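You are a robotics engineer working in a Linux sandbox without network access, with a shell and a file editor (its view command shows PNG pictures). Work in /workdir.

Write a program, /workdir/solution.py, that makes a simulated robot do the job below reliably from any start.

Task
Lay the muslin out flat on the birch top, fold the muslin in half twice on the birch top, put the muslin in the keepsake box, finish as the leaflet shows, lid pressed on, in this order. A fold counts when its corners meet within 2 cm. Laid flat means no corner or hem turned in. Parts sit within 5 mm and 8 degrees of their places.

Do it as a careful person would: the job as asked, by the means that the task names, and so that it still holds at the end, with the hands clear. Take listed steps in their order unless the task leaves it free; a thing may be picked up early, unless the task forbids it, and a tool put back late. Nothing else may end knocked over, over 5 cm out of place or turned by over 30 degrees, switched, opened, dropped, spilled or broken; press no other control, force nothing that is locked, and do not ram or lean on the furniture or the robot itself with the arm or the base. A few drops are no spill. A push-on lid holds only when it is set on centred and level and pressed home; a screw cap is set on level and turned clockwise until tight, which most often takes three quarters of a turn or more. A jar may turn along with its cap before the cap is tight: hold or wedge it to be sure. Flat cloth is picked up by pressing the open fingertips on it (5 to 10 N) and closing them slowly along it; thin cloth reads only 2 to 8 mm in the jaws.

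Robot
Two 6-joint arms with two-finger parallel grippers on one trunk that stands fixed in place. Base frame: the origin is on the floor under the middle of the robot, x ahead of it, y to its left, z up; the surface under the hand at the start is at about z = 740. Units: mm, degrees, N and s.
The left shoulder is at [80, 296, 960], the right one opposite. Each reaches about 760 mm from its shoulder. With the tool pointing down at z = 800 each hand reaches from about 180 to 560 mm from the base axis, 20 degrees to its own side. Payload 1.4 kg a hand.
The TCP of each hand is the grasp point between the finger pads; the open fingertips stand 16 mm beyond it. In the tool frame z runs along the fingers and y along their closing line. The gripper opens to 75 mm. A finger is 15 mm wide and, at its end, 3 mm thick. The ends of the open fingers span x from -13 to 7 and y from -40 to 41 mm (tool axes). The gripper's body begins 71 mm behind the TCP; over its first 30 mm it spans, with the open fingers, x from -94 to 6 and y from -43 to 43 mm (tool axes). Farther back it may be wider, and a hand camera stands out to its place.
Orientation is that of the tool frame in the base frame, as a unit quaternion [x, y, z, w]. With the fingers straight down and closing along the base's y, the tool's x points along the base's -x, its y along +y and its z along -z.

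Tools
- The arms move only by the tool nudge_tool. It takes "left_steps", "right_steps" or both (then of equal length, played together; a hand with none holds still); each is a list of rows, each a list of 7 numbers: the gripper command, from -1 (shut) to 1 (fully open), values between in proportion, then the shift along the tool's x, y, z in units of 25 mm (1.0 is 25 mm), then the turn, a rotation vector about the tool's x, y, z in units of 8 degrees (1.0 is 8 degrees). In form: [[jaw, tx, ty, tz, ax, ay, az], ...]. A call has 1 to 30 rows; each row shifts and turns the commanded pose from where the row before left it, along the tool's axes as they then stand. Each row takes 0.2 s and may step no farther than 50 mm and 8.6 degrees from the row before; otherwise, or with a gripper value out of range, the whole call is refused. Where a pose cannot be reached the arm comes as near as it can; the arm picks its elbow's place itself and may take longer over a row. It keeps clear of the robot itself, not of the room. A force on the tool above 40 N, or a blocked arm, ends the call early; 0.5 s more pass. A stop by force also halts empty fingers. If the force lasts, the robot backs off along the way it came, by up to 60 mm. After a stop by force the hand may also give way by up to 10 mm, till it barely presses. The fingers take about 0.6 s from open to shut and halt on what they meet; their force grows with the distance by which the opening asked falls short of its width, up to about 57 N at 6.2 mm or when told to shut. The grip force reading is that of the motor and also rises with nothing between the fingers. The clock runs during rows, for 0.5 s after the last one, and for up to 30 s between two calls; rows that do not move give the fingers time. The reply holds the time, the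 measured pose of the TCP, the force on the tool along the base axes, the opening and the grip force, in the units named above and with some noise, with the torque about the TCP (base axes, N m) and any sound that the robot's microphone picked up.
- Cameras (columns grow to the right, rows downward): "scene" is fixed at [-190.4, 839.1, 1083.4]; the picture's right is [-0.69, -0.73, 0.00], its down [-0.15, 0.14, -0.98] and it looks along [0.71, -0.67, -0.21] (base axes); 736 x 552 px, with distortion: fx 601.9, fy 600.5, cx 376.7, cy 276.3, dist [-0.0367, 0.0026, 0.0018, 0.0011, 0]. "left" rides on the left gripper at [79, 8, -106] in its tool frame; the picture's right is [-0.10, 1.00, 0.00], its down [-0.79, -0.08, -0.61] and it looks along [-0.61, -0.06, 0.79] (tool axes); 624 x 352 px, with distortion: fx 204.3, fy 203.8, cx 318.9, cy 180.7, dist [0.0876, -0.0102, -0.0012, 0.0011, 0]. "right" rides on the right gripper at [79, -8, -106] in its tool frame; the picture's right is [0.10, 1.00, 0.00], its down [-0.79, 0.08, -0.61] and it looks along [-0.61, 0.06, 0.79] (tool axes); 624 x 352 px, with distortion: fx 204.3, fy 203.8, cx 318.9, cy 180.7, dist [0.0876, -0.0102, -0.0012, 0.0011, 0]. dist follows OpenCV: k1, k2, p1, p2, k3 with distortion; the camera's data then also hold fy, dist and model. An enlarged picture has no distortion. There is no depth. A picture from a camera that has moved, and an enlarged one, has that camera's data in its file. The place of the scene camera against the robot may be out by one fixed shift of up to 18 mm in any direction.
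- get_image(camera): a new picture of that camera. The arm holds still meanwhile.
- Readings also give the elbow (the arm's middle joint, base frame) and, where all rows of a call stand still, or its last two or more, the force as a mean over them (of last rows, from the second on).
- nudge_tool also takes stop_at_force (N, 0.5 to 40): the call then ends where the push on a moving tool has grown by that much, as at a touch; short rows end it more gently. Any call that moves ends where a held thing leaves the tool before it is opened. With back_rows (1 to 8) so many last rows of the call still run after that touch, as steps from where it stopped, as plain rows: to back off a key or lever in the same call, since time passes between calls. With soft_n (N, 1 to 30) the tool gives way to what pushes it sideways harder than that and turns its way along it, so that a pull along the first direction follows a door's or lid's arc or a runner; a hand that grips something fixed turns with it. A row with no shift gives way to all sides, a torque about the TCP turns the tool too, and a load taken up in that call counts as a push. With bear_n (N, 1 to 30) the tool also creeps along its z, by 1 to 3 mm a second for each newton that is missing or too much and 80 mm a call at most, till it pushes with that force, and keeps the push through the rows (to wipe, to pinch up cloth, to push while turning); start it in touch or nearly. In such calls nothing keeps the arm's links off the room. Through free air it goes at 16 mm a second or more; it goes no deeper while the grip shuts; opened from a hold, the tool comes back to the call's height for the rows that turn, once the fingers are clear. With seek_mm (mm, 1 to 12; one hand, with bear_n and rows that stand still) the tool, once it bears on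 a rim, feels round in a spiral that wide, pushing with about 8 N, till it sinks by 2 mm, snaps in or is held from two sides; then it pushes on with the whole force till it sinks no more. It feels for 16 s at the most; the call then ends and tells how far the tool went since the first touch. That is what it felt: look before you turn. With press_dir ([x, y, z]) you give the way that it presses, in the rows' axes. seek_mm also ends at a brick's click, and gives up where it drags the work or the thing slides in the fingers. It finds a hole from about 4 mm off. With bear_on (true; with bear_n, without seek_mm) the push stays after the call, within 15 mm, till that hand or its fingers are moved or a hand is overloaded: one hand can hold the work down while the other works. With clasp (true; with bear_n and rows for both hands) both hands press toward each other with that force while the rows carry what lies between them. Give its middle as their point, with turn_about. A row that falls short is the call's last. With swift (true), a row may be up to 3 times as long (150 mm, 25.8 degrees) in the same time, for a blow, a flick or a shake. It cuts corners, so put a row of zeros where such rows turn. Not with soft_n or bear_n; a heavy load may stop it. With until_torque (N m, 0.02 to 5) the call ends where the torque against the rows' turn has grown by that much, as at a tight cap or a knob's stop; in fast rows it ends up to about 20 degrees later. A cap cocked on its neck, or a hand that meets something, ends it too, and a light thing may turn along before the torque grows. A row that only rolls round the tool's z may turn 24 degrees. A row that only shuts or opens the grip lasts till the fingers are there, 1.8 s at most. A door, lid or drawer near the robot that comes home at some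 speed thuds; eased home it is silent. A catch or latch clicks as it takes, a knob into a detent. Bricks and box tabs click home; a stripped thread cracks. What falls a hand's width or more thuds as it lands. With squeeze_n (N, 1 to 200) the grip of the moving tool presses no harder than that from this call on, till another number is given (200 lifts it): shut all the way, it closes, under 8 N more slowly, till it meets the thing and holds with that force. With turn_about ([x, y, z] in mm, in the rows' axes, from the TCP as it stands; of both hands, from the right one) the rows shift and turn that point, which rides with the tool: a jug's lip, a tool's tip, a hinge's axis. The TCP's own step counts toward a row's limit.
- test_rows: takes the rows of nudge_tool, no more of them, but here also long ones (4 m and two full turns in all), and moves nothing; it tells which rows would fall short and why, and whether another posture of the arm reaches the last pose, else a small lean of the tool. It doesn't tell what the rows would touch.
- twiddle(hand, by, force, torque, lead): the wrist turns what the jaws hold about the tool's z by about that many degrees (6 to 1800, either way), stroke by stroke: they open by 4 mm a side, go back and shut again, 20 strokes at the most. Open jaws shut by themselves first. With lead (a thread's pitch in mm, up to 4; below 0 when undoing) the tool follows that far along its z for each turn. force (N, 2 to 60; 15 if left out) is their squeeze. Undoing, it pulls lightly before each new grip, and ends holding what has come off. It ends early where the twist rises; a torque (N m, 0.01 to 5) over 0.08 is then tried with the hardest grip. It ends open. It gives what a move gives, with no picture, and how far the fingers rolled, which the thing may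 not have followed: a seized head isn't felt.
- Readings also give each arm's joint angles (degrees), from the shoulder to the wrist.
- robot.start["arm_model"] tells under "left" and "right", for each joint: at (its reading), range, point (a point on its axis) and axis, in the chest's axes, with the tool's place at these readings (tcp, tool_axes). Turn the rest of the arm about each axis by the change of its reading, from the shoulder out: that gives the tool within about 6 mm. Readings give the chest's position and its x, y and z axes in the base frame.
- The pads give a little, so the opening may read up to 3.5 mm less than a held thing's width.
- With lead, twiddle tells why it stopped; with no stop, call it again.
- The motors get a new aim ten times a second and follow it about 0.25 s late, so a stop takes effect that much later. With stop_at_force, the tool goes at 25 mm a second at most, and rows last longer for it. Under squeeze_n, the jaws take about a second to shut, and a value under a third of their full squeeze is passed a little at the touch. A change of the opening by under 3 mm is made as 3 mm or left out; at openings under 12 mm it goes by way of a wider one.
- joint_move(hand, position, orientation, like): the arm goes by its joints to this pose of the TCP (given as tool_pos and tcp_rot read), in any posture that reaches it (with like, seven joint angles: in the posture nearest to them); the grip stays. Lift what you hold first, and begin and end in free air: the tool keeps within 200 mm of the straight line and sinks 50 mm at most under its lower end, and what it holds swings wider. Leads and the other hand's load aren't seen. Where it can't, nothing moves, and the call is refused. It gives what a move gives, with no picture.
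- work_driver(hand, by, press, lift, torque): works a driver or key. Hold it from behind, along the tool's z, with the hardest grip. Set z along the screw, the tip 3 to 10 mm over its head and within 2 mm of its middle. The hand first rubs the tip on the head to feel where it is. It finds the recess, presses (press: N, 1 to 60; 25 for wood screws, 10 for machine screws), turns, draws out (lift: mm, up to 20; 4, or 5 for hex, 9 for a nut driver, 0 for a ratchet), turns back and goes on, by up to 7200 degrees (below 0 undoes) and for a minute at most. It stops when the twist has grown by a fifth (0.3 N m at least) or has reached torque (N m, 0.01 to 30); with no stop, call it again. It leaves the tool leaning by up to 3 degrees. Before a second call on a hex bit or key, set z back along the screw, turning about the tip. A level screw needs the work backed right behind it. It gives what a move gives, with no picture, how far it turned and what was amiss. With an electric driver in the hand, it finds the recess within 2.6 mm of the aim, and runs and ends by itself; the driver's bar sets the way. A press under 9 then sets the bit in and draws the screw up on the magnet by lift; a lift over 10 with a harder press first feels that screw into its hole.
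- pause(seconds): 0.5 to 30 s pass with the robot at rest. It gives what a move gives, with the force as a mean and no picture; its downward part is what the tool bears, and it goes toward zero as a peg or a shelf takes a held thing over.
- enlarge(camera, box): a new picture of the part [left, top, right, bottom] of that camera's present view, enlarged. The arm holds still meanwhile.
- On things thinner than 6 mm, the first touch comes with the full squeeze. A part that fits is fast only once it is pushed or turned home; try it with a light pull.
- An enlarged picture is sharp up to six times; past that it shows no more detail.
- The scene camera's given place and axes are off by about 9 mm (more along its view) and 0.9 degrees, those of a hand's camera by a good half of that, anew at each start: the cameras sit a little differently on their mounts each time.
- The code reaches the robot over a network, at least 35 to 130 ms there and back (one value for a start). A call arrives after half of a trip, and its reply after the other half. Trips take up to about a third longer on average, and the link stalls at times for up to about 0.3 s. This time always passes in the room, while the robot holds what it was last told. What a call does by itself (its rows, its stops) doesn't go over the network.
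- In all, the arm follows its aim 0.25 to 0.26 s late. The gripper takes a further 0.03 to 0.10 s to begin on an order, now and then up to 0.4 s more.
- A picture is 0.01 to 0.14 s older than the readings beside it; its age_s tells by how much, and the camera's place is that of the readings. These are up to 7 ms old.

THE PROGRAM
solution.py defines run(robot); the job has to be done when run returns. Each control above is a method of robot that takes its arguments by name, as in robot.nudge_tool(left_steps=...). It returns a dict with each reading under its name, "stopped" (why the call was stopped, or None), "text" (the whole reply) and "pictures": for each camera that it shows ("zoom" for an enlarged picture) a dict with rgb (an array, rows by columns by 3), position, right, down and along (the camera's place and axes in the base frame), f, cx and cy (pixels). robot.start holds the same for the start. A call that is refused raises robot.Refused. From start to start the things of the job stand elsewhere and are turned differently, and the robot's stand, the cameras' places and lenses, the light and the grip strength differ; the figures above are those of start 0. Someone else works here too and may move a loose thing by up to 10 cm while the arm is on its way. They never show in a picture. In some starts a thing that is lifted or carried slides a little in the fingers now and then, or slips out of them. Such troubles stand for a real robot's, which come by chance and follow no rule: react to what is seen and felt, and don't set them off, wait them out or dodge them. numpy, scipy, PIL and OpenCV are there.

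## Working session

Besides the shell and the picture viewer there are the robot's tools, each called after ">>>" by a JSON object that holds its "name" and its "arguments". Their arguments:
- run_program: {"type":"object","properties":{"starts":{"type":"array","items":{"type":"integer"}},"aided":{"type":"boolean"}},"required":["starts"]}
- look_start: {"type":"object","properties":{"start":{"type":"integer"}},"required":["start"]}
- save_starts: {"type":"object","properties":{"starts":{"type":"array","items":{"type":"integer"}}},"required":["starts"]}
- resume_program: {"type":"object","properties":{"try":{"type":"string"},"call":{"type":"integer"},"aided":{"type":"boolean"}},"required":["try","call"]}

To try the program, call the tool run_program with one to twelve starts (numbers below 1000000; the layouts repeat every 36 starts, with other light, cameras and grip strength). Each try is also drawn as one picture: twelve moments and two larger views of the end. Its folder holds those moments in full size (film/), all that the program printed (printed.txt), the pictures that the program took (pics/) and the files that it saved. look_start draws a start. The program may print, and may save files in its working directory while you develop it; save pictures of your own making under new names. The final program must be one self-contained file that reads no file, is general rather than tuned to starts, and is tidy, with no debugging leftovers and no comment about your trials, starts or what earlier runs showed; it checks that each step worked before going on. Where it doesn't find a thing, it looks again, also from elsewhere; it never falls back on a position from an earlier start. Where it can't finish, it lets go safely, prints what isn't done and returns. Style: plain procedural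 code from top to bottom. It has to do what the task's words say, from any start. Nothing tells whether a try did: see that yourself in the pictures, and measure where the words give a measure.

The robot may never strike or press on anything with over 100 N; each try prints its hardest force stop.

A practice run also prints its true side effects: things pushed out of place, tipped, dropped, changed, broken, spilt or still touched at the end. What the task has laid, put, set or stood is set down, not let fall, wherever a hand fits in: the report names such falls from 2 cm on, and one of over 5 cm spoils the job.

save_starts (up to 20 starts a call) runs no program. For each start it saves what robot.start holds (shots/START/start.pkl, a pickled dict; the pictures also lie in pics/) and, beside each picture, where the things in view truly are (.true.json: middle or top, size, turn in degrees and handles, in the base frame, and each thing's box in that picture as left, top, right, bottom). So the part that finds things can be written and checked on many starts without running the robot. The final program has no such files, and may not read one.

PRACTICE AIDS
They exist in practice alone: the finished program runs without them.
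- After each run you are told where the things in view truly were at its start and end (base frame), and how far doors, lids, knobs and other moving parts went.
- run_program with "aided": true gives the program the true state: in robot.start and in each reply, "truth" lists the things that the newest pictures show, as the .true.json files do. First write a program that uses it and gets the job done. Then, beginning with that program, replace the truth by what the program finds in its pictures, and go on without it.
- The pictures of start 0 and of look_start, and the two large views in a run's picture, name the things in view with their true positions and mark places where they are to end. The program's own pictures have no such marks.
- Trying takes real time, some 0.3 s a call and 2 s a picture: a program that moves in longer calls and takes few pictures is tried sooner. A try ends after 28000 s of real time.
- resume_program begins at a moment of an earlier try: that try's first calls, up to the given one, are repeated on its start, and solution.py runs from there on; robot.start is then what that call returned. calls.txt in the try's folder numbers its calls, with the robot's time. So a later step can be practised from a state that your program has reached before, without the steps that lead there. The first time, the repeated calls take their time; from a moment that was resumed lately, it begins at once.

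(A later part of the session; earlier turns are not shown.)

>>> {"name": "run_program", "arguments": {"starts": [37,39,42,46,57,69,70,49,50,52,54,55], "aided": true}}

```text
start 37: the program ran to its end; ended at 634 s after 491 calls; force stops 0; side effects: none; picture: runs/128_start37/film.png
truly, at the start (base frame, mm): muslin middle [498.0, 35.0, 757.0], its own corners [[409.0, 68.0, 747.0], [444.0, -17.0, 741.0], [557.0, -56.0, 743.0], [523.0, 100.0, 742.0]], 26% lying open; birch top top [536.0, -5.0, 740.0], turned -90.0 degrees; keepsake box inside top [375.0, 315.0, 744.0], turned -90.0 degrees; little tray middle [573.0, -213.0, 756.0], turned -110.0 degrees; tooth tin middle [591.0, -372.0, 758.0], turned -119.0 degrees; toy brick middle [407.0, -381.0, 758.0], turned 104.0 degrees; keepsake lid middle [345.0, -224.0, 769.0], turned -7.0 degrees; room light switch middle [300.0, -483.0, 1150.0], slid to -0.0 (shut 0.0, open 4.0); keepsake box middle [375.0, 315.0, 775.0], turned -90.0 degrees; lid board middle [435.0, -260.0, 743.0], turned -91.0 degrees
truly, at the end (base frame, mm): muslin middle [532.0, 559.0, 749.0], its own corners [[467.0, 614.0, 747.0], [468.0, 622.0, 746.0], [467.0, 623.0, 745.0], [465.0, 608.0, 750.0]], 25% lying open; birch top top [536.0, -5.0, 740.0], turned -90.0 degrees; keepsake box inside top [538.0, 558.0, 744.0], turned -90.0 degrees; little tray middle [573.0, -213.0, 756.0], turned -110.0 degrees; tooth tin middle [591.0, -372.0, 758.0], turned -119.0 degrees; toy brick middle [407.0, -381.0, 758.0], turned 104.0 degrees; keepsake lid middle [312.0, -237.0, 769.0], turned 0.0 degrees; keepsake box middle [538.0, 558.0, 775.0], turned -90.0 degrees; room light switch middle [300.0, -483.0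, 1150.0], slid to -0.0 (shut 0.0, open 4.0); lid board middle [435.0, -260.0, 743.0], turned -91.0 degrees; leaflet middle [749.0, 470.0, 873.0], turned -90.0 degrees
truly, parts that move: room light switch slides from 0 (shut) to 4 (open) mm: -0 at the start, -0 to -0 on the way, -0 at the end

start 39: the program ran to its end; ended at 904 s after 642 calls; force stops 0; side effects: none; picture: runs/128_start39/film.png
truly, at the start (base frame, mm): muslin middle [482.0, 32.0, 761.0], its own corners [[398.0, 53.0, 746.0], [441.0, -11.0, 741.0], [567.0, 3.0, 741.0], [490.0, 116.0, 741.0]], 23% lying open; birch top top [536.0, -5.0, 740.0], turned -90.0 degrees; keepsake box inside top [375.0, 315.0, 744.0], turned -90.0 degrees; little tray middle [563.0, -213.0, 756.0], turned -88.0 degrees; tooth tin middle [542.0, -375.0, 758.0], turned -169.0 degrees; toy brick middle [612.0, -378.0, 755.0], turned 0.0 degrees; keepsake lid middle [381.0, -191.0, 769.0], turned -14.0 degrees; room light switch middle [300.0, -483.0, 1150.0], slid to -0.0 (shut 0.0, open 4.0); keepsake box middle [375.0, 315.0, 775.0], turned -90.0 degrees; lid board middle [438.0, -248.0, 743.0], turned -88.0 degrees
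truly, at the end (base frame, mm): muslin middle [416.0, 85.0, 742.0], its own corners [[303.0, 229.0, 753.0], [297.0, -43.0, 751.0], [518.0, -56.0, 741.0], [533.0, 213.0, 744.0]], 90% lying open; birch top top [536.0, -5.0, 740.0], turned -90.0 degrees; keepsake box inside top [536.0, 558.0, 744.0], turned -90.0 degrees; little tray middle [563.0, -213.0, 756.0], turned -88.0 degrees; tooth tin middle [542.0, -375.0, 758.0], turned -169.0 degrees; toy brick middle [612.0, -378.0, 755.0], turned 0.0 degrees; keepsake lid middle [309.0, -241.0, 769.0], turned 0.0 degrees; lid board middle [438.0, -248.0, 743.0], turned -88.0 degrees; keepsake box middle [536.0, 558.0, 775.0], turned -90.0 degrees; room light switch middle [300.0, -483.0, 1150.0], slid to -0.0 (shut 0.0, open 4.0)
truly, parts that move: room light switch slides from 0 (shut) to 4 (open) mm: -0 at the start, -0 to -0 on the way, -0 at the end

start 42: the program ran to its end; ended at 909 s after 656 calls; force stops 0; side effects: muslin is still touched; picture: runs/128_start42/film.png
truly, at the start (base frame, mm): muslin middle [468.0, 30.0, 758.0], its own corners [[371.0, 55.0, 746.0], [412.0, -16.0, 740.0], [520.0, -63.0, 741.0], [474.0, 125.0, 741.0]], 27% lying open; birch top top [536.0, -5.0, 740.0], turned -90.0 degrees; keepsake box inside top [375.0, 315.0, 744.0], turned -90.0 degrees; little tray middle [572.0, -196.0, 756.0], turned -84.0 degrees; tooth tin middle [584.0, -338.0, 758.0], turned -84.0 degrees; toy brick middle [520.0, -377.0, 757.0], turned -95.0 degrees; keepsake lid middle [400.0, -223.0, 769.0], turned -84.0 degrees; keepsake box middle [375.0, 315.0, 775.0], turned -90.0 degrees; lid board middle [451.0, -242.0, 743.0], turned -84.0 degrees
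truly, at the end (base frame, mm): muslin middle [414.0, 93.0, 743.0], its own corners [[510.0, 226.0, 750.0], [496.0, -28.0, 740.0], [326.0, -42.0, 745.0], [328.0, 219.0, 749.0]], 76% lying open; birch top top [536.0, -5.0, 740.0], turned -90.0 degrees; keepsake box inside top [537.0, 555.0, 744.0], turned -89.0 degrees; little tray middle [572.0, -196.0, 756.0], turned -84.0 degrees; tooth tin middle [584.0, -338.0, 758.0], turned -84.0 degrees; toy brick middle [520.0, -377.0, 756.0], turned -95.0 degrees; keepsake lid middle [313.0, -242.0, 769.0], turned -90.0 degrees; lid board middle [451.0, -242.0, 743.0], turned -84.0 degrees; pink baby t-shirt middle [741.0, 88.0, 770.0], its own corners (two of the hem, then the upper outer ends) [[681.0, 52.0, 742.0], [722.0, 73.0, 741.0], [817.0, 38.0, 744.0], [698.0, 179.0, 741.0]], the middle of its top edge [816.0, 132.0, 749.0], 24% lying open; leaflet middle [748.0, -255.0, 873.0], turned -91.0 degrees; keepsake box middle [537.0, 555.0, 775.0], turned -89.0 degrees; leaflet middle [749.0, 470.0, 873.0], turned -90.0 degrees

start 46: the program ran to its end; ended at 901 s after 697 calls; force stops 0; side effects: none; picture: runs/128_start46/film.png
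truly, at the start (base frame, mm): muslin middle [463.0, 54.0, 761.0], its own corners [[390.0, 97.0, 749.0], [410.0, 12.0, 741.0], [514.0, 1.0, 786.0], [470.0, 131.0, 741.0]], 20% lying open; birch top top [536.0, -5.0, 740.0], turned -90.0 degrees; keepsake box inside top [375.0, 315.0, 744.0], turned -90.0 degrees; little tray middle [591.0, -220.0, 756.0], turned -86.0 degrees; tooth tin middle [588.0, -398.0, 756.0], turned -64.0 degrees; toy brick middle [497.0, -404.0, 756.0], turned 149.0 degrees; keepsake lid middle [418.0, -239.0, 769.0], turned -86.0 degrees; keepsake box middle [375.0, 315.0, 775.0], turned -90.0 degrees; lid board middle [468.0, -260.0, 743.0], turned -86.0 degrees
truly, at the end (base frame, mm): muslin middle [408.0, 102.0, 742.0], its own corners [[514.0, 244.0, 741.0], [264.0, 223.0, 748.0], [302.0, -45.0, 753.0], [544.0, -4.0, 741.0]], 93% lying open; birch top top [536.0, -5.0, 740.0], turned -90.0 degrees; keepsake box inside top [537.0, 557.0, 744.0], turned -90.0 degrees; little tray middle [591.0, -220.0, 756.0], turned -86.0 degrees; tooth tin middle [588.0, -398.0, 756.0], turned -64.0 degrees; toy brick middle [497.0, -404.0, 756.0], turned 149.0 degrees; keepsake lid middle [310.0, -241.0, 769.0], turned -90.0 degrees; lid board middle [468.0, -260.0, 743.0], turned -86.0 degrees; keepsake box middle [537.0, 557.0, 775.0], turned -90.0 degrees

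start 57: the program ran to its end; ended at 901 s after 637 calls; force stops 0; side effects: muslin is still touched; picture: runs/128_start57/film.png
truly, at the start (base frame, mm): muslin middle [438.0, 39.0, 758.0], its own corners [[351.0, 66.0, 744.0], [399.0, 20.0, 741.0], [499.0, -2.0, 743.0], [472.0, 142.0, 741.0]], 24% lying open; birch top top [536.0, -5.0, 740.0], turned -90.0 degrees; keepsake box inside top [375.0, 315.0, 744.0], turned -90.0 degrees; little tray middle [582.0, -219.0, 756.0], turned -85.0 degrees; tooth tin middle [404.0, -397.0, 758.0], turned -92.0 degrees; toy brick middle [530.0, -366.0, 758.0], turned 89.0 degrees; keepsake lid middle [401.0, -205.0, 769.0], turned -87.0 degrees; keepsake box middle [375.0, 315.0, 775.0], turned -90.0 degrees; lid board middle [459.0, -261.0, 743.0], turned -85.0 degrees
truly, at the end (base frame, mm): muslin middle [395.0, 88.0, 743.0], its own corners [[317.0, 224.0, 745.0], [301.0, -29.0, 746.0], [473.0, -37.0, 750.0], [495.0, 204.0, 742.0]], 74% lying open; birch top top [536.0, -5.0, 740.0], turned -90.0 degrees; keepsake box inside top [537.0, 557.0, 744.0], turned -90.0 degrees; little tray middle [582.0, -219.0, 756.0], turned -85.0 degrees; tooth tin middle [404.0, -397.0, 758.0], turned -92.0 degrees; toy brick middle [530.0, -366.0, 758.0], turned 89.0 degrees; keepsake lid middle [309.0, -241.0, 769.0], turned -90.0 degrees; lid board middle [459.0, -261.0, 743.0], turned -85.0 degrees; pink baby t-shirt middle [741.0, 88.0, 770.0], its own corners (two of the hem, then the upper outer ends) [[681.0, 52.0, 742.0], [722.0, 73.0, 741.0], [817.0, 38.0, 744.0], [698.0, 179.0, 741.0]], the middle of its top edge [816.0, 132.0, 749.0], 24% lying open; keepsake box middle [537.0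, 557.0, 775.0], turned -90.0 degrees; leaflet middle [749.0, -275.0, 873.0], turned -90.0 degrees; leaflet middle [749.0, 470.0, 873.0], turned -90.0 degrees

start 69: the program ran to its end; ended at 901 s after 697 calls; force stops 0; side effects: none; picture: runs/128_start69/film.png
truly, at the start (base frame, mm): muslin middle [388.0, 41.0, 758.0], its own corners [[286.0, 65.0, 744.0], [332.0, -32.0, 741.0], [446.0, -41.0, 742.0], [432.0, 124.0, 741.0]], 27% lying open; birch top top [436.0, -5.0, 740.0], turned -90.0 degrees; keepsake box inside top [275.0, 315.0, 744.0], turned -90.0 degrees; little tray middle [465.0, -157.0, 756.0], turned -91.0 degrees; tooth tin middle [466.0, -319.0, 758.0], turned -78.0 degrees; toy brick middle [326.0, -409.0, 756.0], turned -111.0 degrees; keepsake lid middle [266.0, -228.0, 769.0], turned -173.0 degrees; room light switch middle [200.0, -483.0, 1150.0], slid to -0.0 (shut 0.0, open 4.0); keepsake box middle [275.0, 315.0, 775.0], turned -90.0 degrees; lid board middle [338.0, -264.0, 743.0], turned -90.0 degrees; pink baby t-shirt middle [641.0, 88.0, 770.0], its own corners (two of the hem, then the upper outer ends) [[581.0, 52.0, 742.0], [622.0, 73.0, 741.0], [717.0, 38.0, 744.0], [598.0, 179.0, 741.0]], the middle of its top edge [716.0, 132.0, 749.0], 24% lying open; leaflet middle [641.0, -280.0, 873.0], turned -90.0 degrees; leaflet middle [649.0, 470.0, 873.0], turned -90.0 degrees
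truly, at the end (base frame, mm): muslin middle [234.0, 403.0, 742.0], its own corners [[275.0, 547.0, 746.0], [314.0, 293.0, 753.0], [317.0, 279.0, 757.0], [274.0, 544.0, 753.0]], 51% lying open; birch top top [436.0, -5.0, 740.0], turned -90.0 degrees; keepsake box inside top [434.0, 559.0, 744.0], turned -90.0 degrees; little tray middle [465.0, -157.0, 756.0], turned -91.0 degrees; tooth tin middle [466.0, -319.0, 758.0], turned -78.0 degrees; toy brick middle [326.0, -409.0, 756.0], turned -111.0 degrees; keepsake lid middle [266.0, -243.0, 769.0], turned -180.0 degrees; lid board middle [338.0, -264.0, 743.0], turned -90.0 degrees; keepsake box middle [434.0, 559.0, 775.0], turned -90.0 degrees; room light switch middle [200.0, -483.0, 1150.0], slid to -0.0 (shut 0.0, open 4.0); leaflet middle [641.0, -280.0, 873.0], turned -90.0 degrees; leaflet middle [650.0, 471.0, 873.0], turned -90.0 degrees
truly, parts that move: room light switch slides from 0 (shut) to 4 (open) mm: -0 at the start, -0 to -0 on the way, -0 at the end

start 70: the program ran to its end; ended at 676 s after 553 calls; force stops 0; side effects: none; picture: runs/128_start70/film.png
truly, at the start (base frame, mm): muslin middle [390.0, 26.0, 761.0], its own corners [[302.0, 54.0, 744.0], [347.0, -12.0, 741.0], [471.0, -22.0, 742.0], [399.0, 136.0, 741.0]], 24% lying open; birch top top [436.0, -5.0, 740.0], turned -90.0 degrees; keepsake box inside top [275.0, 315.0, 744.0], turned -90.0 degrees; little tray middle [492.0, -262.0, 756.0], turned -91.0 degrees; tooth tin middle [492.0, -417.0, 758.0], turned -119.0 degrees; toy brick middle [387.0, -440.0, 756.0], turned -176.0 degrees; keepsake lid middle [321.0, -204.0, 769.0], turned 84.0 degrees; room light switch middle [200.0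, -483.0, 1150.0], slid to -0.0 (shut 0.0, open 4.0); keepsake box middle [275.0, 315.0, 775.0], turned -90.0 degrees; lid board middle [366.0, -292.0, 743.0], turned -91.0 degrees; leaflet middle [649.0, -275.0, 873.0], turned -90.0 degrees; pink baby t-shirt middle [641.0, 88.0, 770.0], its own corners (two of the hem, then the upper outer ends) [[581.0, 52.0, 742.0], [622.0, 73.0, 741.0], [717.0, 38.0, 744.0], [598.0, 179.0, 741.0]], the middle of its top edge [716.0, 132.0, 749.0], 24% lying open; leaflet middle [649.0, 470.0, 873.0], turned -90.0 degrees
truly, at the end (base frame, mm): muslin middle [416.0, 564.0, 750.0], its own corners [[348.0, 616.0, 753.0], [343.0, 607.0, 746.0], [341.0, 603.0, 747.0], [350.0, 610.0, 759.0]], 24% lying open; birch top top [436.0, -5.0, 740.0], turned -90.0 degrees; keepsake box inside top [430.0, 557.0, 744.0], turned -91.0 degrees; little tray middle [492.0, -262.0, 756.0], turned -91.0 degrees; tooth tin middle [492.0, -417.0, 758.0], turned -119.0 degrees; toy brick middle [387.0, -440.0, 756.0], turned -176.0 degrees; keepsake lid middle [265.0, -243.0, 769.0], turned 90.0 degrees; keepsake box middle [430.0, 557.0, 775.0], turned -91.0 degrees; lid board middle [366.0, -292.0, 743.0], turned -91.0 degrees; room light switch middle [200.0, -483.0, 1150.0], slid to -0.0 (shut 0.0, open 4.0); leaflet middle [649.0, 470.0, 873.0], turned -90.0 degrees; leaflet middle [651.0, -275.0, 873.0], turned -91.0 degrees
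truly, parts that move: room light switch slides from 0 (shut) to 4 (open) mm: -0 at the start, -0 to -0 on the way, -0 at the end

start 49: the program ran to its end; ended at 911 s after 677 calls; force stops 0; side effects: muslin is still touched; picture: runs/128_start49/film.png
truly, at the start (base frame, mm): muslin middle [485.0, 45.0, 759.0], its own corners [[396.0, 64.0, 747.0], [437.0, -2.0, 741.0], [545.0, -30.0, 742.0], [504.0, 133.0, 741.0]], 22% lying open; birch top top [536.0, -5.0, 740.0], turned -90.0 degrees; keepsake box inside top [375.0, 315.0, 744.0], turned -90.0 degrees; little tray middle [591.0, -236.0, 756.0], turned -92.0 degrees; tooth tin middle [558.0, -413.0, 756.0], turned 14.0 degrees; toy brick middle [388.0, -386.0, 758.0], turned -66.0 degrees; keepsake lid middle [415.0, -204.0, 769.0], turned 13.0 degrees; room light switch middle [300.0, -483.0, 1150.0], slid to -0.0 (shut 0.0, open 4.0); keepsake box middle [375.0, 315.0, 775.0], turned -90.0 degrees; lid board middle [465.0, -265.0, 743.0], turned -92.0 degrees
truly, at the end (base frame, mm): muslin middle [353.0, 96.0, 746.0], its own corners [[392.0, 214.0, 741.0], [398.0, -34.0, 740.0], [367.0, -22.0, 741.0], [341.0, 224.0, 741.0]], 44% lying open; birch top top [536.0, -5.0, 740.0], turned -90.0 degrees; little tray middle [591.0, -236.0, 756.0], turned -92.0 degrees; tooth tin middle [558.0, -413.0, 756.0], turned 14.0 degrees; toy brick middle [388.0, -386.0, 758.0], turned -66.0 degrees; keepsake lid middle [310.0, -240.0, 769.0], turned 0.0 degrees; lid board middle [465.0, -265.0, 743.0], turned -92.0 degrees; pink baby t-shirt middle [741.0, 88.0, 770.0], its own corners (two of the hem, then the upper outer ends) [[681.0, 52.0, 742.0], [722.0, 73.0, 741.0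], [817.0, 38.0, 744.0], [698.0, 179.0, 741.0]], the middle of its top edge [816.0, 132.0, 749.0], 24% lying open; pink kit box left front ear middle [529.0, -24.0, 411.0], turned to -0.0 degrees (shut 90.0, open 0.0); pink kit box left back ear middle [530.0, 159.0, 411.0], turned to 0.0 degrees (shut 90.0, open 0.0); keepsake box middle [539.0, 555.0, 775.0], turned -90.0 degrees; pink kit box left lid wing middle [540.0, 247.0, 411.0], turned to 0.0 degrees (shut 90.0, open 0.0); pink kit box left side middle [529.0, 68.0, 411.0], turned to -0.0 degrees (shut 90.0, open 0.0); pink kit box front wall middle [635.0, -22.0, 411.0], turned to -0.0 degrees (shut 90.0, open 0.0); leaflet middle [749.0, -275.0, 873.0], turned -90.0 degrees; pink kit box lid middle [635.0, 245.0, 411.0], turned to -0.0 degrees (shut 90.0, open 0.0)
truly, parts that move: room light switch slides from 0 (shut) to 4 (open) mm: -0 at the start, -0 to -0 on the way, -0 at the end; pink kit box left front ear turns from 90 (shut) to 0 (open) degrees: -0 at the start, -0 to -0 on the way, -0 at the end; pink kit box left back ear turns from 90 (shut) to 0 (open) degrees: 0 at the start, 0 to 0 on the way, 0 at the end; pink kit box left lid wing turns from 90 (shut) to 0 (open) degrees: 0 at the start, 0 to 0 on the way, 0 at the end; pink kit box lid flap turns from 90 (shut) to 0 (open) degrees: 0 at the start, 0 to 0 on the way, 0 at the end; pink kit box left side turns from 90 (shut) to 0 (open) degrees: -0 at the start, -0 to -0 on the way, -0 at the end; pink kit box front wall turns from 90 (shut) to 0 (open) degrees: -0 at the start, -0 to -0 on the way, -0 at the end; pink kit box back wall turns from 90 (shut) to 0 (open) degrees: -0 at the start, -0 to -0 on the way, -0 at the end

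start 50: the program ran to its end; ended at 548 s after 429 calls; force stops 0; side effects: none; picture: runs/128_start50/film.png
truly, at the start (base frame, mm): muslin middle [432.0, 45.0, 758.0], its own corners [[356.0, 81.0, 746.0], [382.0, 9.0, 741.0], [479.0, -39.0, 741.0], [472.0, 141.0, 741.0]], 22% lying open; birch top top [536.0, -5.0, 740.0], turned -90.0 degrees; keepsake box inside top [375.0, 315.0, 744.0], turned -90.0 degrees; little tray middle [569.0, -147.0, 756.0], turned -75.0 degrees; tooth tin middle [608.0, -354.0, 758.0], turned 148.0 degrees; toy brick middle [514.0, -395.0, 758.0], turned -2.0 degrees; keepsake lid middle [403.0, -262.0, 769.0], turned -82.0 degrees; room light switch middle [300.0, -483.0, 1150.0], slid to -0.0 (shut 0.0, open 4.0); keepsake box middle [375.0, 315.0, 775.0], turned -90.0 degrees; lid board middle [454.0, -280.0, 743.0], turned -82.0 degrees
truly, at the end (base frame, mm): muslin middle [532.0, 573.0, 754.0], its own corners [[475.0, 634.0, 754.0], [482.0, 634.0, 751.0], [492.0, 652.0, 753.0], [474.0, 613.0, 758.0]], 23% lying open; birch top top [536.0, -5.0, 740.0], turned -90.0 degrees; keepsake box inside top [537.0, 557.0, 744.0], turned -90.0 degrees; little tray middle [569.0, -147.0, 756.0], turned -75.0 degrees; tooth tin middle [608.0, -354.0, 758.0], turned 148.0 degrees; toy brick middle [515.0, -395.0, 758.0], turned -2.0 degrees; keepsake lid middle [313.0, -243.0, 768.0], turned -90.0 degrees; keepsake box middle [537.0, 557.0, 775.0], turned -90.0 degrees; room light switch middle [300.0, -483.0, 1150.0], slid to -0.0 (shut 0.0, open 4.0); lid board middle [454.0, -280.0, 743.0], turned -82.0 degrees; leaflet middle [749.0, 470.0, 873.0], turned -90.0 degrees
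truly, parts that move: room light switch slides from 0 (shut) to 4 (open) mm: -0 at the start, -0 to -0 on the way, -0 at the end

start 52: the program ran to its end; ended at 709 s after 548 calls; force stops 0; side effects: none; picture: runs/128_start52/film.png
truly, at the start (base frame, mm): muslin middle [489.0, 46.0, 761.0], its own corners [[403.0, 66.0, 745.0], [440.0, 1.0, 741.0], [566.0, -9.0, 742.0], [494.0, 128.0, 741.0]], 24% lying open; birch top top [536.0, -5.0, 740.0], turned -90.0 degrees; keepsake box inside top [375.0, 315.0, 744.0], turned -90.0 degrees; little tray middle [570.0, -246.0, 756.0], turned -92.0 degrees; tooth tin middle [539.0, -412.0, 758.0], turned -157.0 degrees; toy brick middle [356.0, -399.0, 758.0], turned 177.0 degrees; keepsake lid middle [357.0, -167.0, 768.0], turned -3.0 degrees; room light switch middle [300.0, -483.0, 1150.0], slid to -0.0 (shut 0.0, open 4.0); keepsake box middle [375.0, 315.0, 775.0], turned -90.0 degrees; lid board middle [443.0, -275.0, 743.0], turned -92.0 degrees
truly, at the end (base frame, mm): muslin middle [522.0, 572.0, 750.0], its own corners [[455.0, 627.0, 751.0], [455.0, 630.0, 747.0], [459.0, 632.0, 745.0], [460.0, 605.0, 749.0]], 25% lying open; birch top top [536.0, -5.0, 740.0], turned -90.0 degrees; keepsake box inside top [536.0, 555.0, 744.0], turned -89.0 degrees; little tray middle [570.0, -246.0, 756.0], turned -92.0 degrees; toy brick middle [356.0, -399.0, 758.0], turned 177.0 degrees; keepsake lid middle [310.0, -240.0, 768.0], turned 0.0 degrees; keepsake box middle [536.0, 555.0, 775.0], turned -89.0 degrees; room light switch middle [300.0, -483.0, 1150.0], slid to -0.0 (shut 0.0, open 4.0); lid board middle [443.0, -275.0, 743.0], turned -92.0 degrees; leaflet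 middle [749.0, 470.0, 873.0], turned -90.0 degrees
truly, parts that move: room light switch slides from 0 (shut) to 4 (open) mm: -0 at the start, -0 to -0 on the way, -0 at the end; pink kit box left front ear turns from 90 (shut) to 0 (open) degrees: -0 at the start, -0 to -0 on the way, -0 at the end; pink kit box left back ear turns from 90 (shut) to 0 (open) degrees: 0 at the start, 0 to 0 on the way, 0 at the end; pink kit box left lid wing turns from 90 (shut) to 0 (open) degrees: 0 at the start, 0 to 0 on the way, 0 at the end; pink kit box lid flap turns from 90 (shut) to 0 (open) degrees: 0 at the start, 0 to 0 on the way, 0 at the end; pink kit box left side turns from 90 (shut) to 0 (open) degrees: -0 at the start, -0 to -0 on the way, -0 at the end; pink kit box front wall turns from 90 (shut) to 0 (open) degrees: -0 at the start, -0 to -0 on the way, -0 at the end; pink kit box lid turns from 90 (shut) to 0 (open) degrees: -0 at the start, -0 to -0 on the way, -0 at the end

start 54: the program ran to its end; ended at 595 s after 455 calls; force stops 0; side effects: none; picture: runs/128_start54/film.png
truly, at the start (base frame, mm): muslin middle [524.0, 38.0, 762.0], its own corners [[455.0, 72.0, 741.0], [487.0, -14.0, 741.0], [573.0, -34.0, 800.0], [522.0, 155.0, 741.0]], 22% lying open; birch top top [536.0, -5.0, 740.0], turned -90.0 degrees; keepsake box inside top [375.0, 315.0, 744.0], turned -90.0 degrees; little tray middle [566.0, -243.0, 756.0], turned -90.0 degrees; tooth tin middle [599.0, -416.0, 757.0], turned -138.0 degrees; toy brick middle [409.0, -375.0, 758.0], turned -123.0 degrees; keepsake lid middle [360.0, -184.0, 768.0], turned 102.0 degrees; room light switch middle [300.0, -483.0, 1150.0], slid to -0.0 (shut 0.0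, open 4.0); keepsake box middle [375.0, 315.0, 775.0], turned -90.0 degrees; lid board middle [440.0, -275.0, 743.0], turned -90.0 degrees
truly, at the end (base frame, mm): muslin middle [531.0, 566.0, 747.0], its own corners [[455.0, 607.0, 752.0], [459.0, 621.0, 745.0], [459.0, 620.0, 746.0], [457.0, 612.0, 749.0]], 26% lying open; birch top top [536.0, -5.0, 740.0], turned -90.0 degrees; keepsake box inside top [536.0, 555.0, 744.0], turned -90.0 degrees; little tray middle [566.0, -243.0, 756.0], turned -90.0 degrees; tooth tin middle [599.0, -416.0, 757.0], turned -138.0 degrees; toy brick middle [409.0, -375.0, 758.0], turned -123.0 degrees; keepsake lid middle [312.0, -230.0, 768.0], turned 90.0 degrees; keepsake box middle [536.0, 555.0, 775.0], turned -90.0 degrees; room light switch middle [300.0, -483.0, 1150.0], slid to -0.0 (shut 0.0, open 4.0); lid board middle [440.0, -275.0, 743.0], turned -90.0 degrees; leaflet middle [749.0, 470.0, 873.0], turned -90.0 degrees
truly, parts that move: room light switch slides from 0 (shut) to 4 (open) mm: -0 at the start, -0 to -0 on the way, -0 at the end; pink kit box left lid wing turns from 90 (shut) to 0 (open) degrees: 0 at the start, 0 to 0 on the way, 0 at the end; pink kit box lid flap turns from 90 (shut) to 0 (open) degrees: 0 at the start, 0 to 0 on the way, 0 at the end; pink kit box lid turns from 90 (shut) to 0 (open) degrees: -0 at the start, -0 to -0 on the way, -0 at the end

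start 55: the program ran to its end; ended at 605 s after 495 calls; force stops 0; side effects: none; picture: runs/128_start55/film.png
truly, at the start (base frame, mm): muslin middle [505.0, 48.0, 761.0], its own corners [[410.0, 57.0, 744.0], [427.0, -27.0, 741.0], [555.0, -32.0, 743.0], [517.0, 96.0, 752.0]], 23% lying open; birch top top [536.0, -5.0, 740.0], turned -90.0 degrees; keepsake box inside top [375.0, 315.0, 744.0], turned -90.0 degrees; little tray middle [587.0, -187.0, 756.0], turned -80.0 degrees; tooth tin middle [457.0, -418.0, 758.0], turned -97.0 degrees; toy brick middle [364.0, -399.0, 758.0], turned 96.0 degrees; keepsake lid middle [369.0, -249.0, 769.0], turned 91.0 degrees; keepsake box middle [375.0, 315.0, 775.0], turned -90.0 degrees; lid board middle [448.0, -290.0, 743.0], turned -93.0 degrees
truly, at the end (base frame, mm): muslin middle [531.0, 578.0, 748.0], its own corners [[460.0, 622.0, 756.0], [464.0, 634.0, 750.0], [462.0, 639.0, 752.0], [462.0, 628.0, 754.0]], 26% lying open; birch top top [536.0, -5.0, 740.0], turned -90.0 degrees; keepsake box inside top [539.0, 558.0, 744.0], turned -90.0 degrees; little tray middle [587.0, -187.0, 756.0], turned -80.0 degrees; tooth tin middle [457.0, -418.0, 758.0], turned -97.0 degrees; toy brick middle [364.0, -399.0, 758.0], turned 96.0 degrees; keepsake lid middle [311.0, -242.0, 768.0], turned 90.0 degrees; keepsake box middle [539.0, 558.0, 775.0], turned -90.0 degrees; room light switch middle [300.0, -483.0, 1150.0], slid to -0.0 (shut 0.0, open 4.0); lid board middle [448.0, -290.0, 743.0], turned -93.0 degrees; leaflet middle [749.0, 470.0, 873.0], turned -90.0 degrees
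truly, parts that move: room light switch slides from 0 (shut) to 4 (open) mm: -0 at the start, -0 to -0 on the way, -0 at the end
```

```bash
cd /workdir; python3 dev/st3.py 128 | cut -c1-900; for s in 37 39 42 46 57 69 70 49 50 52 54 55; do echo "-- $s"; grep -h -E "strip|MEET (once|twice|swung|took|stowed)|FLAT" runs/128_start$s/out.txt | sed 's/^\[[0-9]* //' | tr '\n' ' ' | tr -s ' '; echo; done
```

```text
37 0:.26 L 1:.56 L 2:.87 g[5,9,9,3] !R !R 3:.88 g[2,4,11,3] L 4:.98 g[4,4,8,4] 5:.98 g[4,4,6,4] FLAT F 6:.5 g[3,2,9,5] once [272 272   6   1 271 271.] watch [272 275   6   3 271 274.] watch [272 276   5   4 271 275.] watch [271 274   4   3 270 273.] watch [ 5  6  6  2  9 11.] f twice [ 5  6  6  2  9 11.] watch [ 5  6  6  1 10 12.] swung [ 5  6  6  1 10 12.] watch [ 5  9 10  4 14 18.] took [ 4  6  5  5  9 10.] hung [ 4  6  5  4  9 10.] laid [2 5 5 5 7 9.] F stowed [ 8  9  7  2 15 16.]
39 !S 0:.23 L 1:.91 g[6,2,5,7] 2:.98 g[12,0,1,6] L 3:.97 g[-1,6,11,0] 4:.98 g[-1,10,6,-0] L 5:.98 g[6,5,4,2] L 6:.92 g[1,3,-2,2] L 7:.92 g[-1,8,1,1] 8:.92 g[-2,7,1,2] L 9:.86 L 10:.93 g[2,11,5,11] 11:.94 g[1,11,3,14] L 12:.88 g[0,5,1,3] L 13:.89 L 14:.91 g[8,-1,5,8] 15:.91 g[8,-1,5,6] L 16:.89 L 17:.91 g[13,3,4,5] 18:.91 g[8,3,4,5] L 19:.89 L 20:.89 L 21:.89 g[-3,5,6,9] L 22:.9 g[7,1,1,6]
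42 0:.27 L 1:.59 L 2:.66 L 3:.89 g[,4,-12,,3,,6] L 4:.95 g[6,5,3,6] L 5:.86 L 6:.87 L 7:.79 L 8:.77 L 9:.82 L 10:.83 L 11:.82 L 12:.84 L 13:.73 L 14:.82 L 15:.81 L 16:.82 L 17:.79 L 18:.83 L 19:.7 L 20:.83 L 21:.75 L 22:.83
46 0:.2 x l 1:.2 L 2:.59 L 3:.77 L 4:.76 5:.64 L 6:.89 g[12,3,10,8] 7:.92 g[5,-1,7,6] l 8:.52 !R x l 9:.52 !R !R L 10:.86 g[10,16,44,1] 11:.89 g[4,19,35,1] L 12:.9 g[15,2,6,14] 13:.96 g[7,3,3,13] FLAT f 14:.42 g[3,6,5,32] once [ 23 160 224 154 201 225.] L 15:.94 g[5,9,7,6] 16:.94 g[4,10,7,5] L 17:.96 g[10,4,3,10] 18:.97 g[7,3,3,9] FLAT F 19:.5 g[3,6,6,5] once [  4 275 258 277 260  21.] 20:.5 g[3,6,6,5] L 21:.56 L 22:.7 L 23:.72 L 24:.93 g[14,4,12,17]
49 0:.22 x l 1:.25 L 2:.86 g[-15,,9,25,,9] 3:.87 g[-14,,7,27,,8] L 4:.93 g[11,3,6,1] 5:.95 g[5,0,7,2] L 6:.94 g[14,3,5,3] 7:.97 g[13,2,4,3] L 8:.94 g[10,6,9,2] 9:.98 g[-0,5,8,3] L 10:.97 g[9,3,3,5] 11:.98 g[8,2,4,3] FLAT F 12:.52 g[3,-1,9,10] once [270 255  18  25 286 272.] 13:.52 g[3,-1,10,10] L 14:.53 L 15:.8 L 16:.92 g[1,6,6,8] 17:.94 g[1,7,6,8] L 18:.94 g[5,7,3,2] 19:.94 g[4,5,5,8] FLAT x 20:.89 g[3,9,3,9] F 21:.52 g[0,-2,8,17] once [270 257  14  32 274 261.] 22:.52 g[1,-1,7,16] L 23:.47 g[16,8,-5,29] L 24:.48 g[10,10,16,3] L 25:.48 g[8,2,5,8]
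50 0:.22 L 1:.66 L 2:.95 g[6,5,5,7] 3:.96 g[4,3,5,7] FLAT F 4:.5 g[1,4,3,9] once [270 274  17  12 256 260.] watch [272 277  18  12 257 262.] watch [270 276  17  12 257 262.] watch [14  9 19  9  9 14.] f twice [14  9 19  9  9 14.] watch [12  5 23  8 13 20.] swung [12  5 23  8 13 20.] watch [11  7 22  8 14 22.] watch [12  9 22  8 15 23.] took [11  7 18  5  9 13.] hung [10  6 17  4  9 13.] laid [ 9  6 17  4  9 13.] F stowed [ 8 25 21 21 24 43.]
52 0:.24 L 1:.91 g[14,9,1,6] !R !R 2:.97 g[20,6,-1,6] L 3:.96 g[3,4,19,5] 4:.97 g[3,3,10,5] L 5:.97 g[12,9,1,4] 6:.99 g[9,7,2,5] FLAT F 7:.49 g[2,5,5,7] once [266 269   3  12 266 269.] watch [267 272   2  13 267 271.] watch [267 273   2  13 266 271.] watch [267 273   3  14 265 271.] watch [ 5  9  7  8  6 12.] f twice [ 5  9  7  8  6 12.] watch [ 4  9  8  8  8 14.] swung [ 4  9  8  8  8 14.] watch [ 4 15  9 13  9 19.] watch [ 4 16  9 13  9 20.] took [ 5 12 21  8 17 15.] hung [ 4 10 21  8 18 16.] laid [ 3 11 21  9 18 16.] F stowed [ 5  9 23  5 26 27.]
54 0:.22 x l 1:.22 x L 2:.23 L 3:.64 L 4:.69 L 5:.97 g[4,7,4,5] 6:.98 g[2,5,3,4] FLAT F 7:.51 g[3,2,2,7] once [276 273   7   5 275 272.] watch [273 269  10   6 276 272.] watch [16 12  9  6  8  5.] f twice [16 12  9  6  8  5.] watch [15 11  9  4  5  3.] swung [15 11  9  4  5  3.] watch [30 20 12 10 18  8.] took [12 10  5  4  7  4.] hung [12  9  6  4  6  3.] laid [12 10  6  4  7  4.] F stowed [16 15  6  1 10  9.]
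55 0:.23 g[-7,8,23,-8] !R L 1:.73 L 2:.97 g[9,6,9,13] 3:.98 g[5,5,6,9] L 4:.98 g[6,4,4,4] 5:.99 g[0,3,4,4] FLAT F 6:.5 g[4,2,4,6] once [268 276   5   8 265 273.] watch [267 275   6   8 265 273.] watch [266 271  11   6 268 273.] watch [10 10  6  6  8  4.] f twice [10 10  6  6  8  4.] watch [10  8  4  5  8  4.] swung [10  8  4  5  8  4.] watch [21 19  9  6 15 11.] took [9 7 4 6 9 4.] hung [9 6 3 7 8 3.] laid [8 5 2 7 9 3.] F stowed [14 18  7  6  7 11.]
57 0:.24 L 1:.6 L 2:.98 g[8,2,3,7] !R !R !R 3:.97 g[14,1,1,6] L 4:.9 L 5:.96 g[16,3,5,6] 6:.98 g[20,-0,5,6] L 7:.85 L 8:.85 L 9:.84 L 10:.83 L 11:.67 L 12:.7 L 13:.68 L 14:.8 L 15:.65 L 16:.79 L 17:.74 L 18:.79 L 19:.67 L 20:.84 L 21:.81
69 0:.27 L 1:.59 L 2:.79 L 3:.98 g[4,5,12,-1] 4:.98 g[2,6,9,-1] FLAT F 5:.53 g[3,3,5,1] once [277 277  12   2 269 269.] watch [234 233  11   2 239 238.] watch [246 246  11   2 249 249.] watch [27 26  9  2 26 25.] f twice [27 26  9  2 26 25.] 6:.31 L 7:.93 g[9,31,12,6] 8:.95 g[8,34,7,3] L 9:.98 g[6,8,9,29] 10:.98 g[5,10,4,13] L 11:.9 L 12:.98 g[9,4,7,8] 13:.98 g[10,4,6,8] L 14:.99 g[3,6,15,4] 15:.99 g[3,6,7,4] FLAT F 16:.52 g[3,2,6,6] once [260 274  10  15 255 269.]
70 0:.24 L 1:.94 g[3,12,2,11] 2:.98 g[3,16,1,4] L 3:.98 g[8,7,3,13] !? !? 4:.98 g[8,8,3,4] L 5:.97 g[8,3,5,2] 6:.98 g[6,2,5,1] FLAT F 7:.53 g[1,4,5,5] once [271 272   2   5 270 271.] watch [274 274   2   5 271 272.] watch [272 272   2   4 269 270.] watch [272 273   4   5 269 270.] watch [ 7  6 10  4 11 11.] f twice [ 7  6 10  4 11 11.] watch [ 5  5 10  4  9 10.] swung [ 5  5 10  4  9 10.] watch [15 13 10  3 20 18.] watch [17 16  7  3 20 20.] took [ 8 14  6  7  5 11.] hung [ 7 14  5  8  4 11.] laid [ 7 15  7  8  4 12.] F stowed [12 16  9  5 15 17.]
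-- 37
t312] FLAT t342] MEET once [272. 272. 6. 1. 271. 271.] t342] strip [139.3 279.1] 4 t478] MEET twice [ 5. 6. 6. 2. 9. 11.] t555] MEET swung [ 5. 6. 6. 1. 10. 12.] t611] MEET took [ 4. 6. 5. 5. 9. 10.] t634] MEET stowed [ 8. 9. 7. 2. 15. 16.] 
-- 39

-- 42

-- 46
t582] FLAT t612] MEET once [ 23. 160. 224. 154. 201. 225.] t713] FLAT t742] MEET once [ 4. 275. 258. 277. 260. 21.] t742] strip [137.7 279.5] 317 
-- 57

-- 69
t273] FLAT t304] MEET once [277. 277. 12. 2. 269. 269.] t304] strip [138. 279.] 0 t420] MEET twice [27. 26. 9. 2. 26. 25.] t817] FLAT t846] MEET once [260. 274. 10. 15. 255. 269.] t846] strip [139.5 279. ] 0 
-- 70
t347] FLAT t377] MEET once [271. 272. 2. 5. 270. 271.] t377] strip [136.5 279. ] 0 t505] MEET twice [ 7. 6. 10. 4. 11. 11.] t577] MEET swung [ 5. 5. 10. 4. 9. 10.] t654] MEET took [ 8. 14. 6. 7. 5. 11.] t676] MEET stowed [12. 16. 9. 5. 15. 17.] 
-- 49
t510] FLAT t542] MEET once [270. 255. 18. 25. 286. 272.] t542] strip [142. 286.5] 104 t737] FLAT t792] MEET once [270. 257. 14. 32. 274. 261.] t792] strip [149.7 288.9] 70 
-- 50
t231] FLAT t261] MEET once [270. 274. 17. 12. 256. 260.] t261] strip [138.8 279.3] 1 t371] MEET twice [14. 9. 19. 9. 9. 14.] t449] MEET swung [12. 5. 23. 8. 13. 20.] t525] MEET took [11. 7. 18. 5. 9. 13.] t548] MEET stowed [ 8. 25. 21. 21. 24. 43.] 
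-- 52
t356] FLAT t383] MEET once [266. 269. 3. 12. 266. 269.] t383] strip [138. 280.5] 0 t523] MEET twice [ 5. 9. 7. 8. 6. 12.] t601] MEET swung [ 4. 9. 8. 8. 8. 14.] t686] MEET took [ 5. 12. 21. 8. 17. 15.] t709] MEET stowed [ 5. 9. 23. 5. 26. 27.] 
-- 54
t308] FLAT t352] MEET once [276. 273. 7. 5. 275. 272.] t352] strip [139.3 279.3] 0 t439] MEET twice [16. 12. 9. 6. 8. 5.] t518] MEET swung [15. 11. 9. 4. 5. 3.] t572] MEET took [12. 10. 5. 4. 7. 4.] t595] MEET stowed [16. 15. 6. 1. 10. 9.] 
-- 55
t315] FLAT t343] MEET once [268. 276. 5. 8. 265. 273.] t343] strip [139.2 280.6] 3 t454] MEET twice [10. 10. 6. 6. 8. 4.] t530] MEET swung [10. 8. 4. 5. 8. 4.] t583] MEET took [9. 7. 4. 6. 9. 4.] t605] MEET stowed [14. 18. 7. 6. 7. 11.] 
```

```bash
cd /workdir/dev; cat vl3.py; python3 vl3.py 128 42:2:14 57:2:14 6; grep -E "held|span|pinch|STATE|flaw|UNCURL" ../runs/128_start42/out.txt | cut -c1-200 | sed -n 8,50p
```

```text
from off import *
# vl3.py RUN s:a:b,s:a:b N   sequence of looks, with the pinch places
import re
ims=[]; N=int(sys.argv[3])
for sk in sys.argv[2].split(','):
    s,A,B=map(int,sk.split(':')); r=f'../runs/{int(sys.argv[1]):03d}_start{s}'; V=load(r); O=[v for v in V if 'see_muslin' in v['tag']]
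    STATE.update(pickle.load(open(r+'/log.pkl','rb'))['state']); mid=lane(170); P={}; n=-1
    for l in open(r+'/out.txt'):
        if ' look ' in l and 'muslin' in l: n=int(l.split('look ')[1].split()[0])
        if '  pinch ' in l: P[n]=('True' in l,[[float(x) for x in m] for m in re.findall(r'array\(\[ *(-?[\d.]+), *(-?[\d.]+), *[\d.]+\]\), (-?\d+)',l)])
    for k in range(A,min(B,len(O)//2)):
        m=O[2*k+1]['truth']['muslin']; a,b=(top(v,mid,(480,480),743) for v in O[2*k:2*k+2])
        im=np.where(((a.max(2)>70)&((np.arange(481)[None]<240)|(b.max(2)<70)))[...,None],a,b).copy(); im=np.clip((im.astype(float)-40)*1.3,0,255).astype(np.uint8)
        px=lambda p:(int(240-(p[1]-mid[1])),int(240-(p[0]-mid[0])))
        for j,c in enumerate(m['own_corners']): cv2.circle(im,px(c),4,(0,0,255),-1); cv2.putText(im,f'{j}',px(c),0,1,(0,0,255),2)
        ok,ps=P.get(k,(0,[]))
        for x,y,w in ps: cv2.line(im,px(np.array([x,y,0])+19*heading(w+90)),px(np.array([x,y,0])-19*heading(w+90)),(255,0,0) if ok else (255,0,255),4)
        cv2.putText(im,f"{s}.{k} {m.get('lies_open')}",(4,470),0,1.2,(0,255,255),3); ims.append(im)
cv2.imwrite("a.png",mont(ims,N,1380//N))
[176 t217]   pinch True [(2.0, 58.3), (2.0, 58.4)] (array([531., 167., 757.]), -116, 14) (array([441.,   2., 757.]), 60, 20)
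[182 t225]   span 221 [(2.0, 58.6), (2.0, 58.2)]
[190 t236]    STATE 0:2,0,13(4) 1:-3,-2,1(-12) 3:-1,2,1(3) 2:3,3,3(6)
[190 t236]    flaw 12.396046331586824 0 False
[202 t256]    held [2.3, 1.6] [1.4, 1.4]
[202 t256]   pinch True [(2.3, 10.2), (1.6, 57.8)] (array([545., 191., 757.]), -89, 8) (array([542., -56., 757.]), 87, 26)
[207 t262]   span 257 [(2.3, 9.9), (1.6, 57.6)]
[215 t274]    STATE 3:8,4,13(6) 2:9,-1,14(5) 0:-4,-3,1(3) 1:-2,6,9(6)
[215 t274]    flaw 5 0 False
[226 t292]    held [1.6, 2.3] [1.4, 1.4]
[226 t292]   pinch True [(1.6, 58.2), (2.3, 7.3)] (array([545., 213., 757.]), -88, 8) (array([543., -28., 756.]), 88, 32)
[230 t298]   span 247 [(1.6, 58.5), (2.3, 7.4)]
[250 t328]    held [2.7, 2.7] [1.4, 1.4]
[250 t328]   pinch True [(2.7, 9.3), (2.7, 10.7)] (array([537., 188., 757.]), -95, 8) (array([508., -51., 757.]), 81, 14)
[255 t334]   span 250 [(2.7, 9.7), (2.7, 9.9)]
[275 t358]    held [2.0, 2.0] [1.4, 1.4]
[275 t358]   pinch True [(2.0, 58.4), (2.0, 58.0)] (array([519., 213., 757.]), -86, 8) (array([528., -24., 757.]), 90, 26)
[279 t363]   span 240 [(2.0, 58.0), (2.0, 57.9)]
[299 t398]    held [2.7, 2.7] [1.4, 1.4]
[299 t398]   pinch True [(2.7, 12.8), (2.7, 11.7)] (array([507., 207., 757.]), -90, 8) (array([502., -28., 757.]), 86, 14)
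[303 t404]   span 243 [(2.7, 13.0), (2.7, 11.8)]
[321 t426]    held [2.3, 2.3] [1.4, 1.4]
[321 t426]   pinch True [(2.3, 58.0), (2.3, 58.3)] (array([506., 197., 757.]), -97, 8) (array([469., -35., 757.]), 79, 8)
[326 t433]   span 247 [(2.0, 58.2), (2.3, 57.8)]
[345 t462]    held [2.7, 2.0] [1.4, 1.4]
[345 t462]   pinch True [(2.7, 7.4), (2.0, 7.9)] (array([507., 201., 757.]), -91, 8) (array([494., -33., 757.]), 85, 14)
[350 t468]   span 249 [(2.7, 6.8), (2.0, 8.6)]
[370 t492]    held [2.0, 2.0] [1.4, 1.4]
[370 t492]   pinch True [(2.0, 57.5), (2.0, 57.8)] (array([518., 205., 757.]), -90, 8) (array([507., -31., 757.]), 86, 14)
[374 t497]   span 243 [(2.0, 58.3), (2.0, 58.3)]
[394 t533]    held [3.1, 2.0] [1.4, 1.4]
[394 t533]   pinch True [(3.1, 6.5), (2.0, 58.0)] (array([509., 198., 757.]), -92, 8) (array([493., -36., 757.]), 84, 14)
[398 t538]   span 248 [(3.1, 7.5), (2.0, 57.4)]
[417 t569]    held [3.5, 2.0] [1.4, 1.4]
[417 t569]   pinch True [(3.5, 15.7), (2.0, 58.2)] (array([513., 206., 757.]), -91, 8) (array([499., -28., 757.]), 85, 14)
[421 t574]   span 247 [(3.1, 16.5), (2.0, 57.8)]
[440 t597]    held [2.3, 2.0] [1.4, 1.4]
[440 t597]   pinch True [(2.3, 58.2), (2.0, 58.2)] (array([505., 181., 757.]), -96, 8) (array([472., -53., 757.]), 80, 8)
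[444 t602]   span 245 [(2.3, 58.0), (2.0, 58.7)]
[463 t632]    held [3.5, 2.3] [1.4, 1.4]
[463 t632]   pinch True [(3.5, 16.0), (2.3, 8.2)] (array([513., 200., 757.]), -96, 8) (array([478., -28., 757.]), 80, 8)
[468 t638]   span 246 [(3.5, 16.3), (2.3, 8.2)]
[488 t668]    held [2.7, 2.0] [1.4, 1.4]Traceback (most recent call last):
  File "/workdir/dev/vl3.py", line 4, in <module>
    ims=[]; N=int(sys.argv[3])
              ~~~^^^^^^^^^^^^^
ValueError: invalid literal for int() with base 10: '57:2:14'
```

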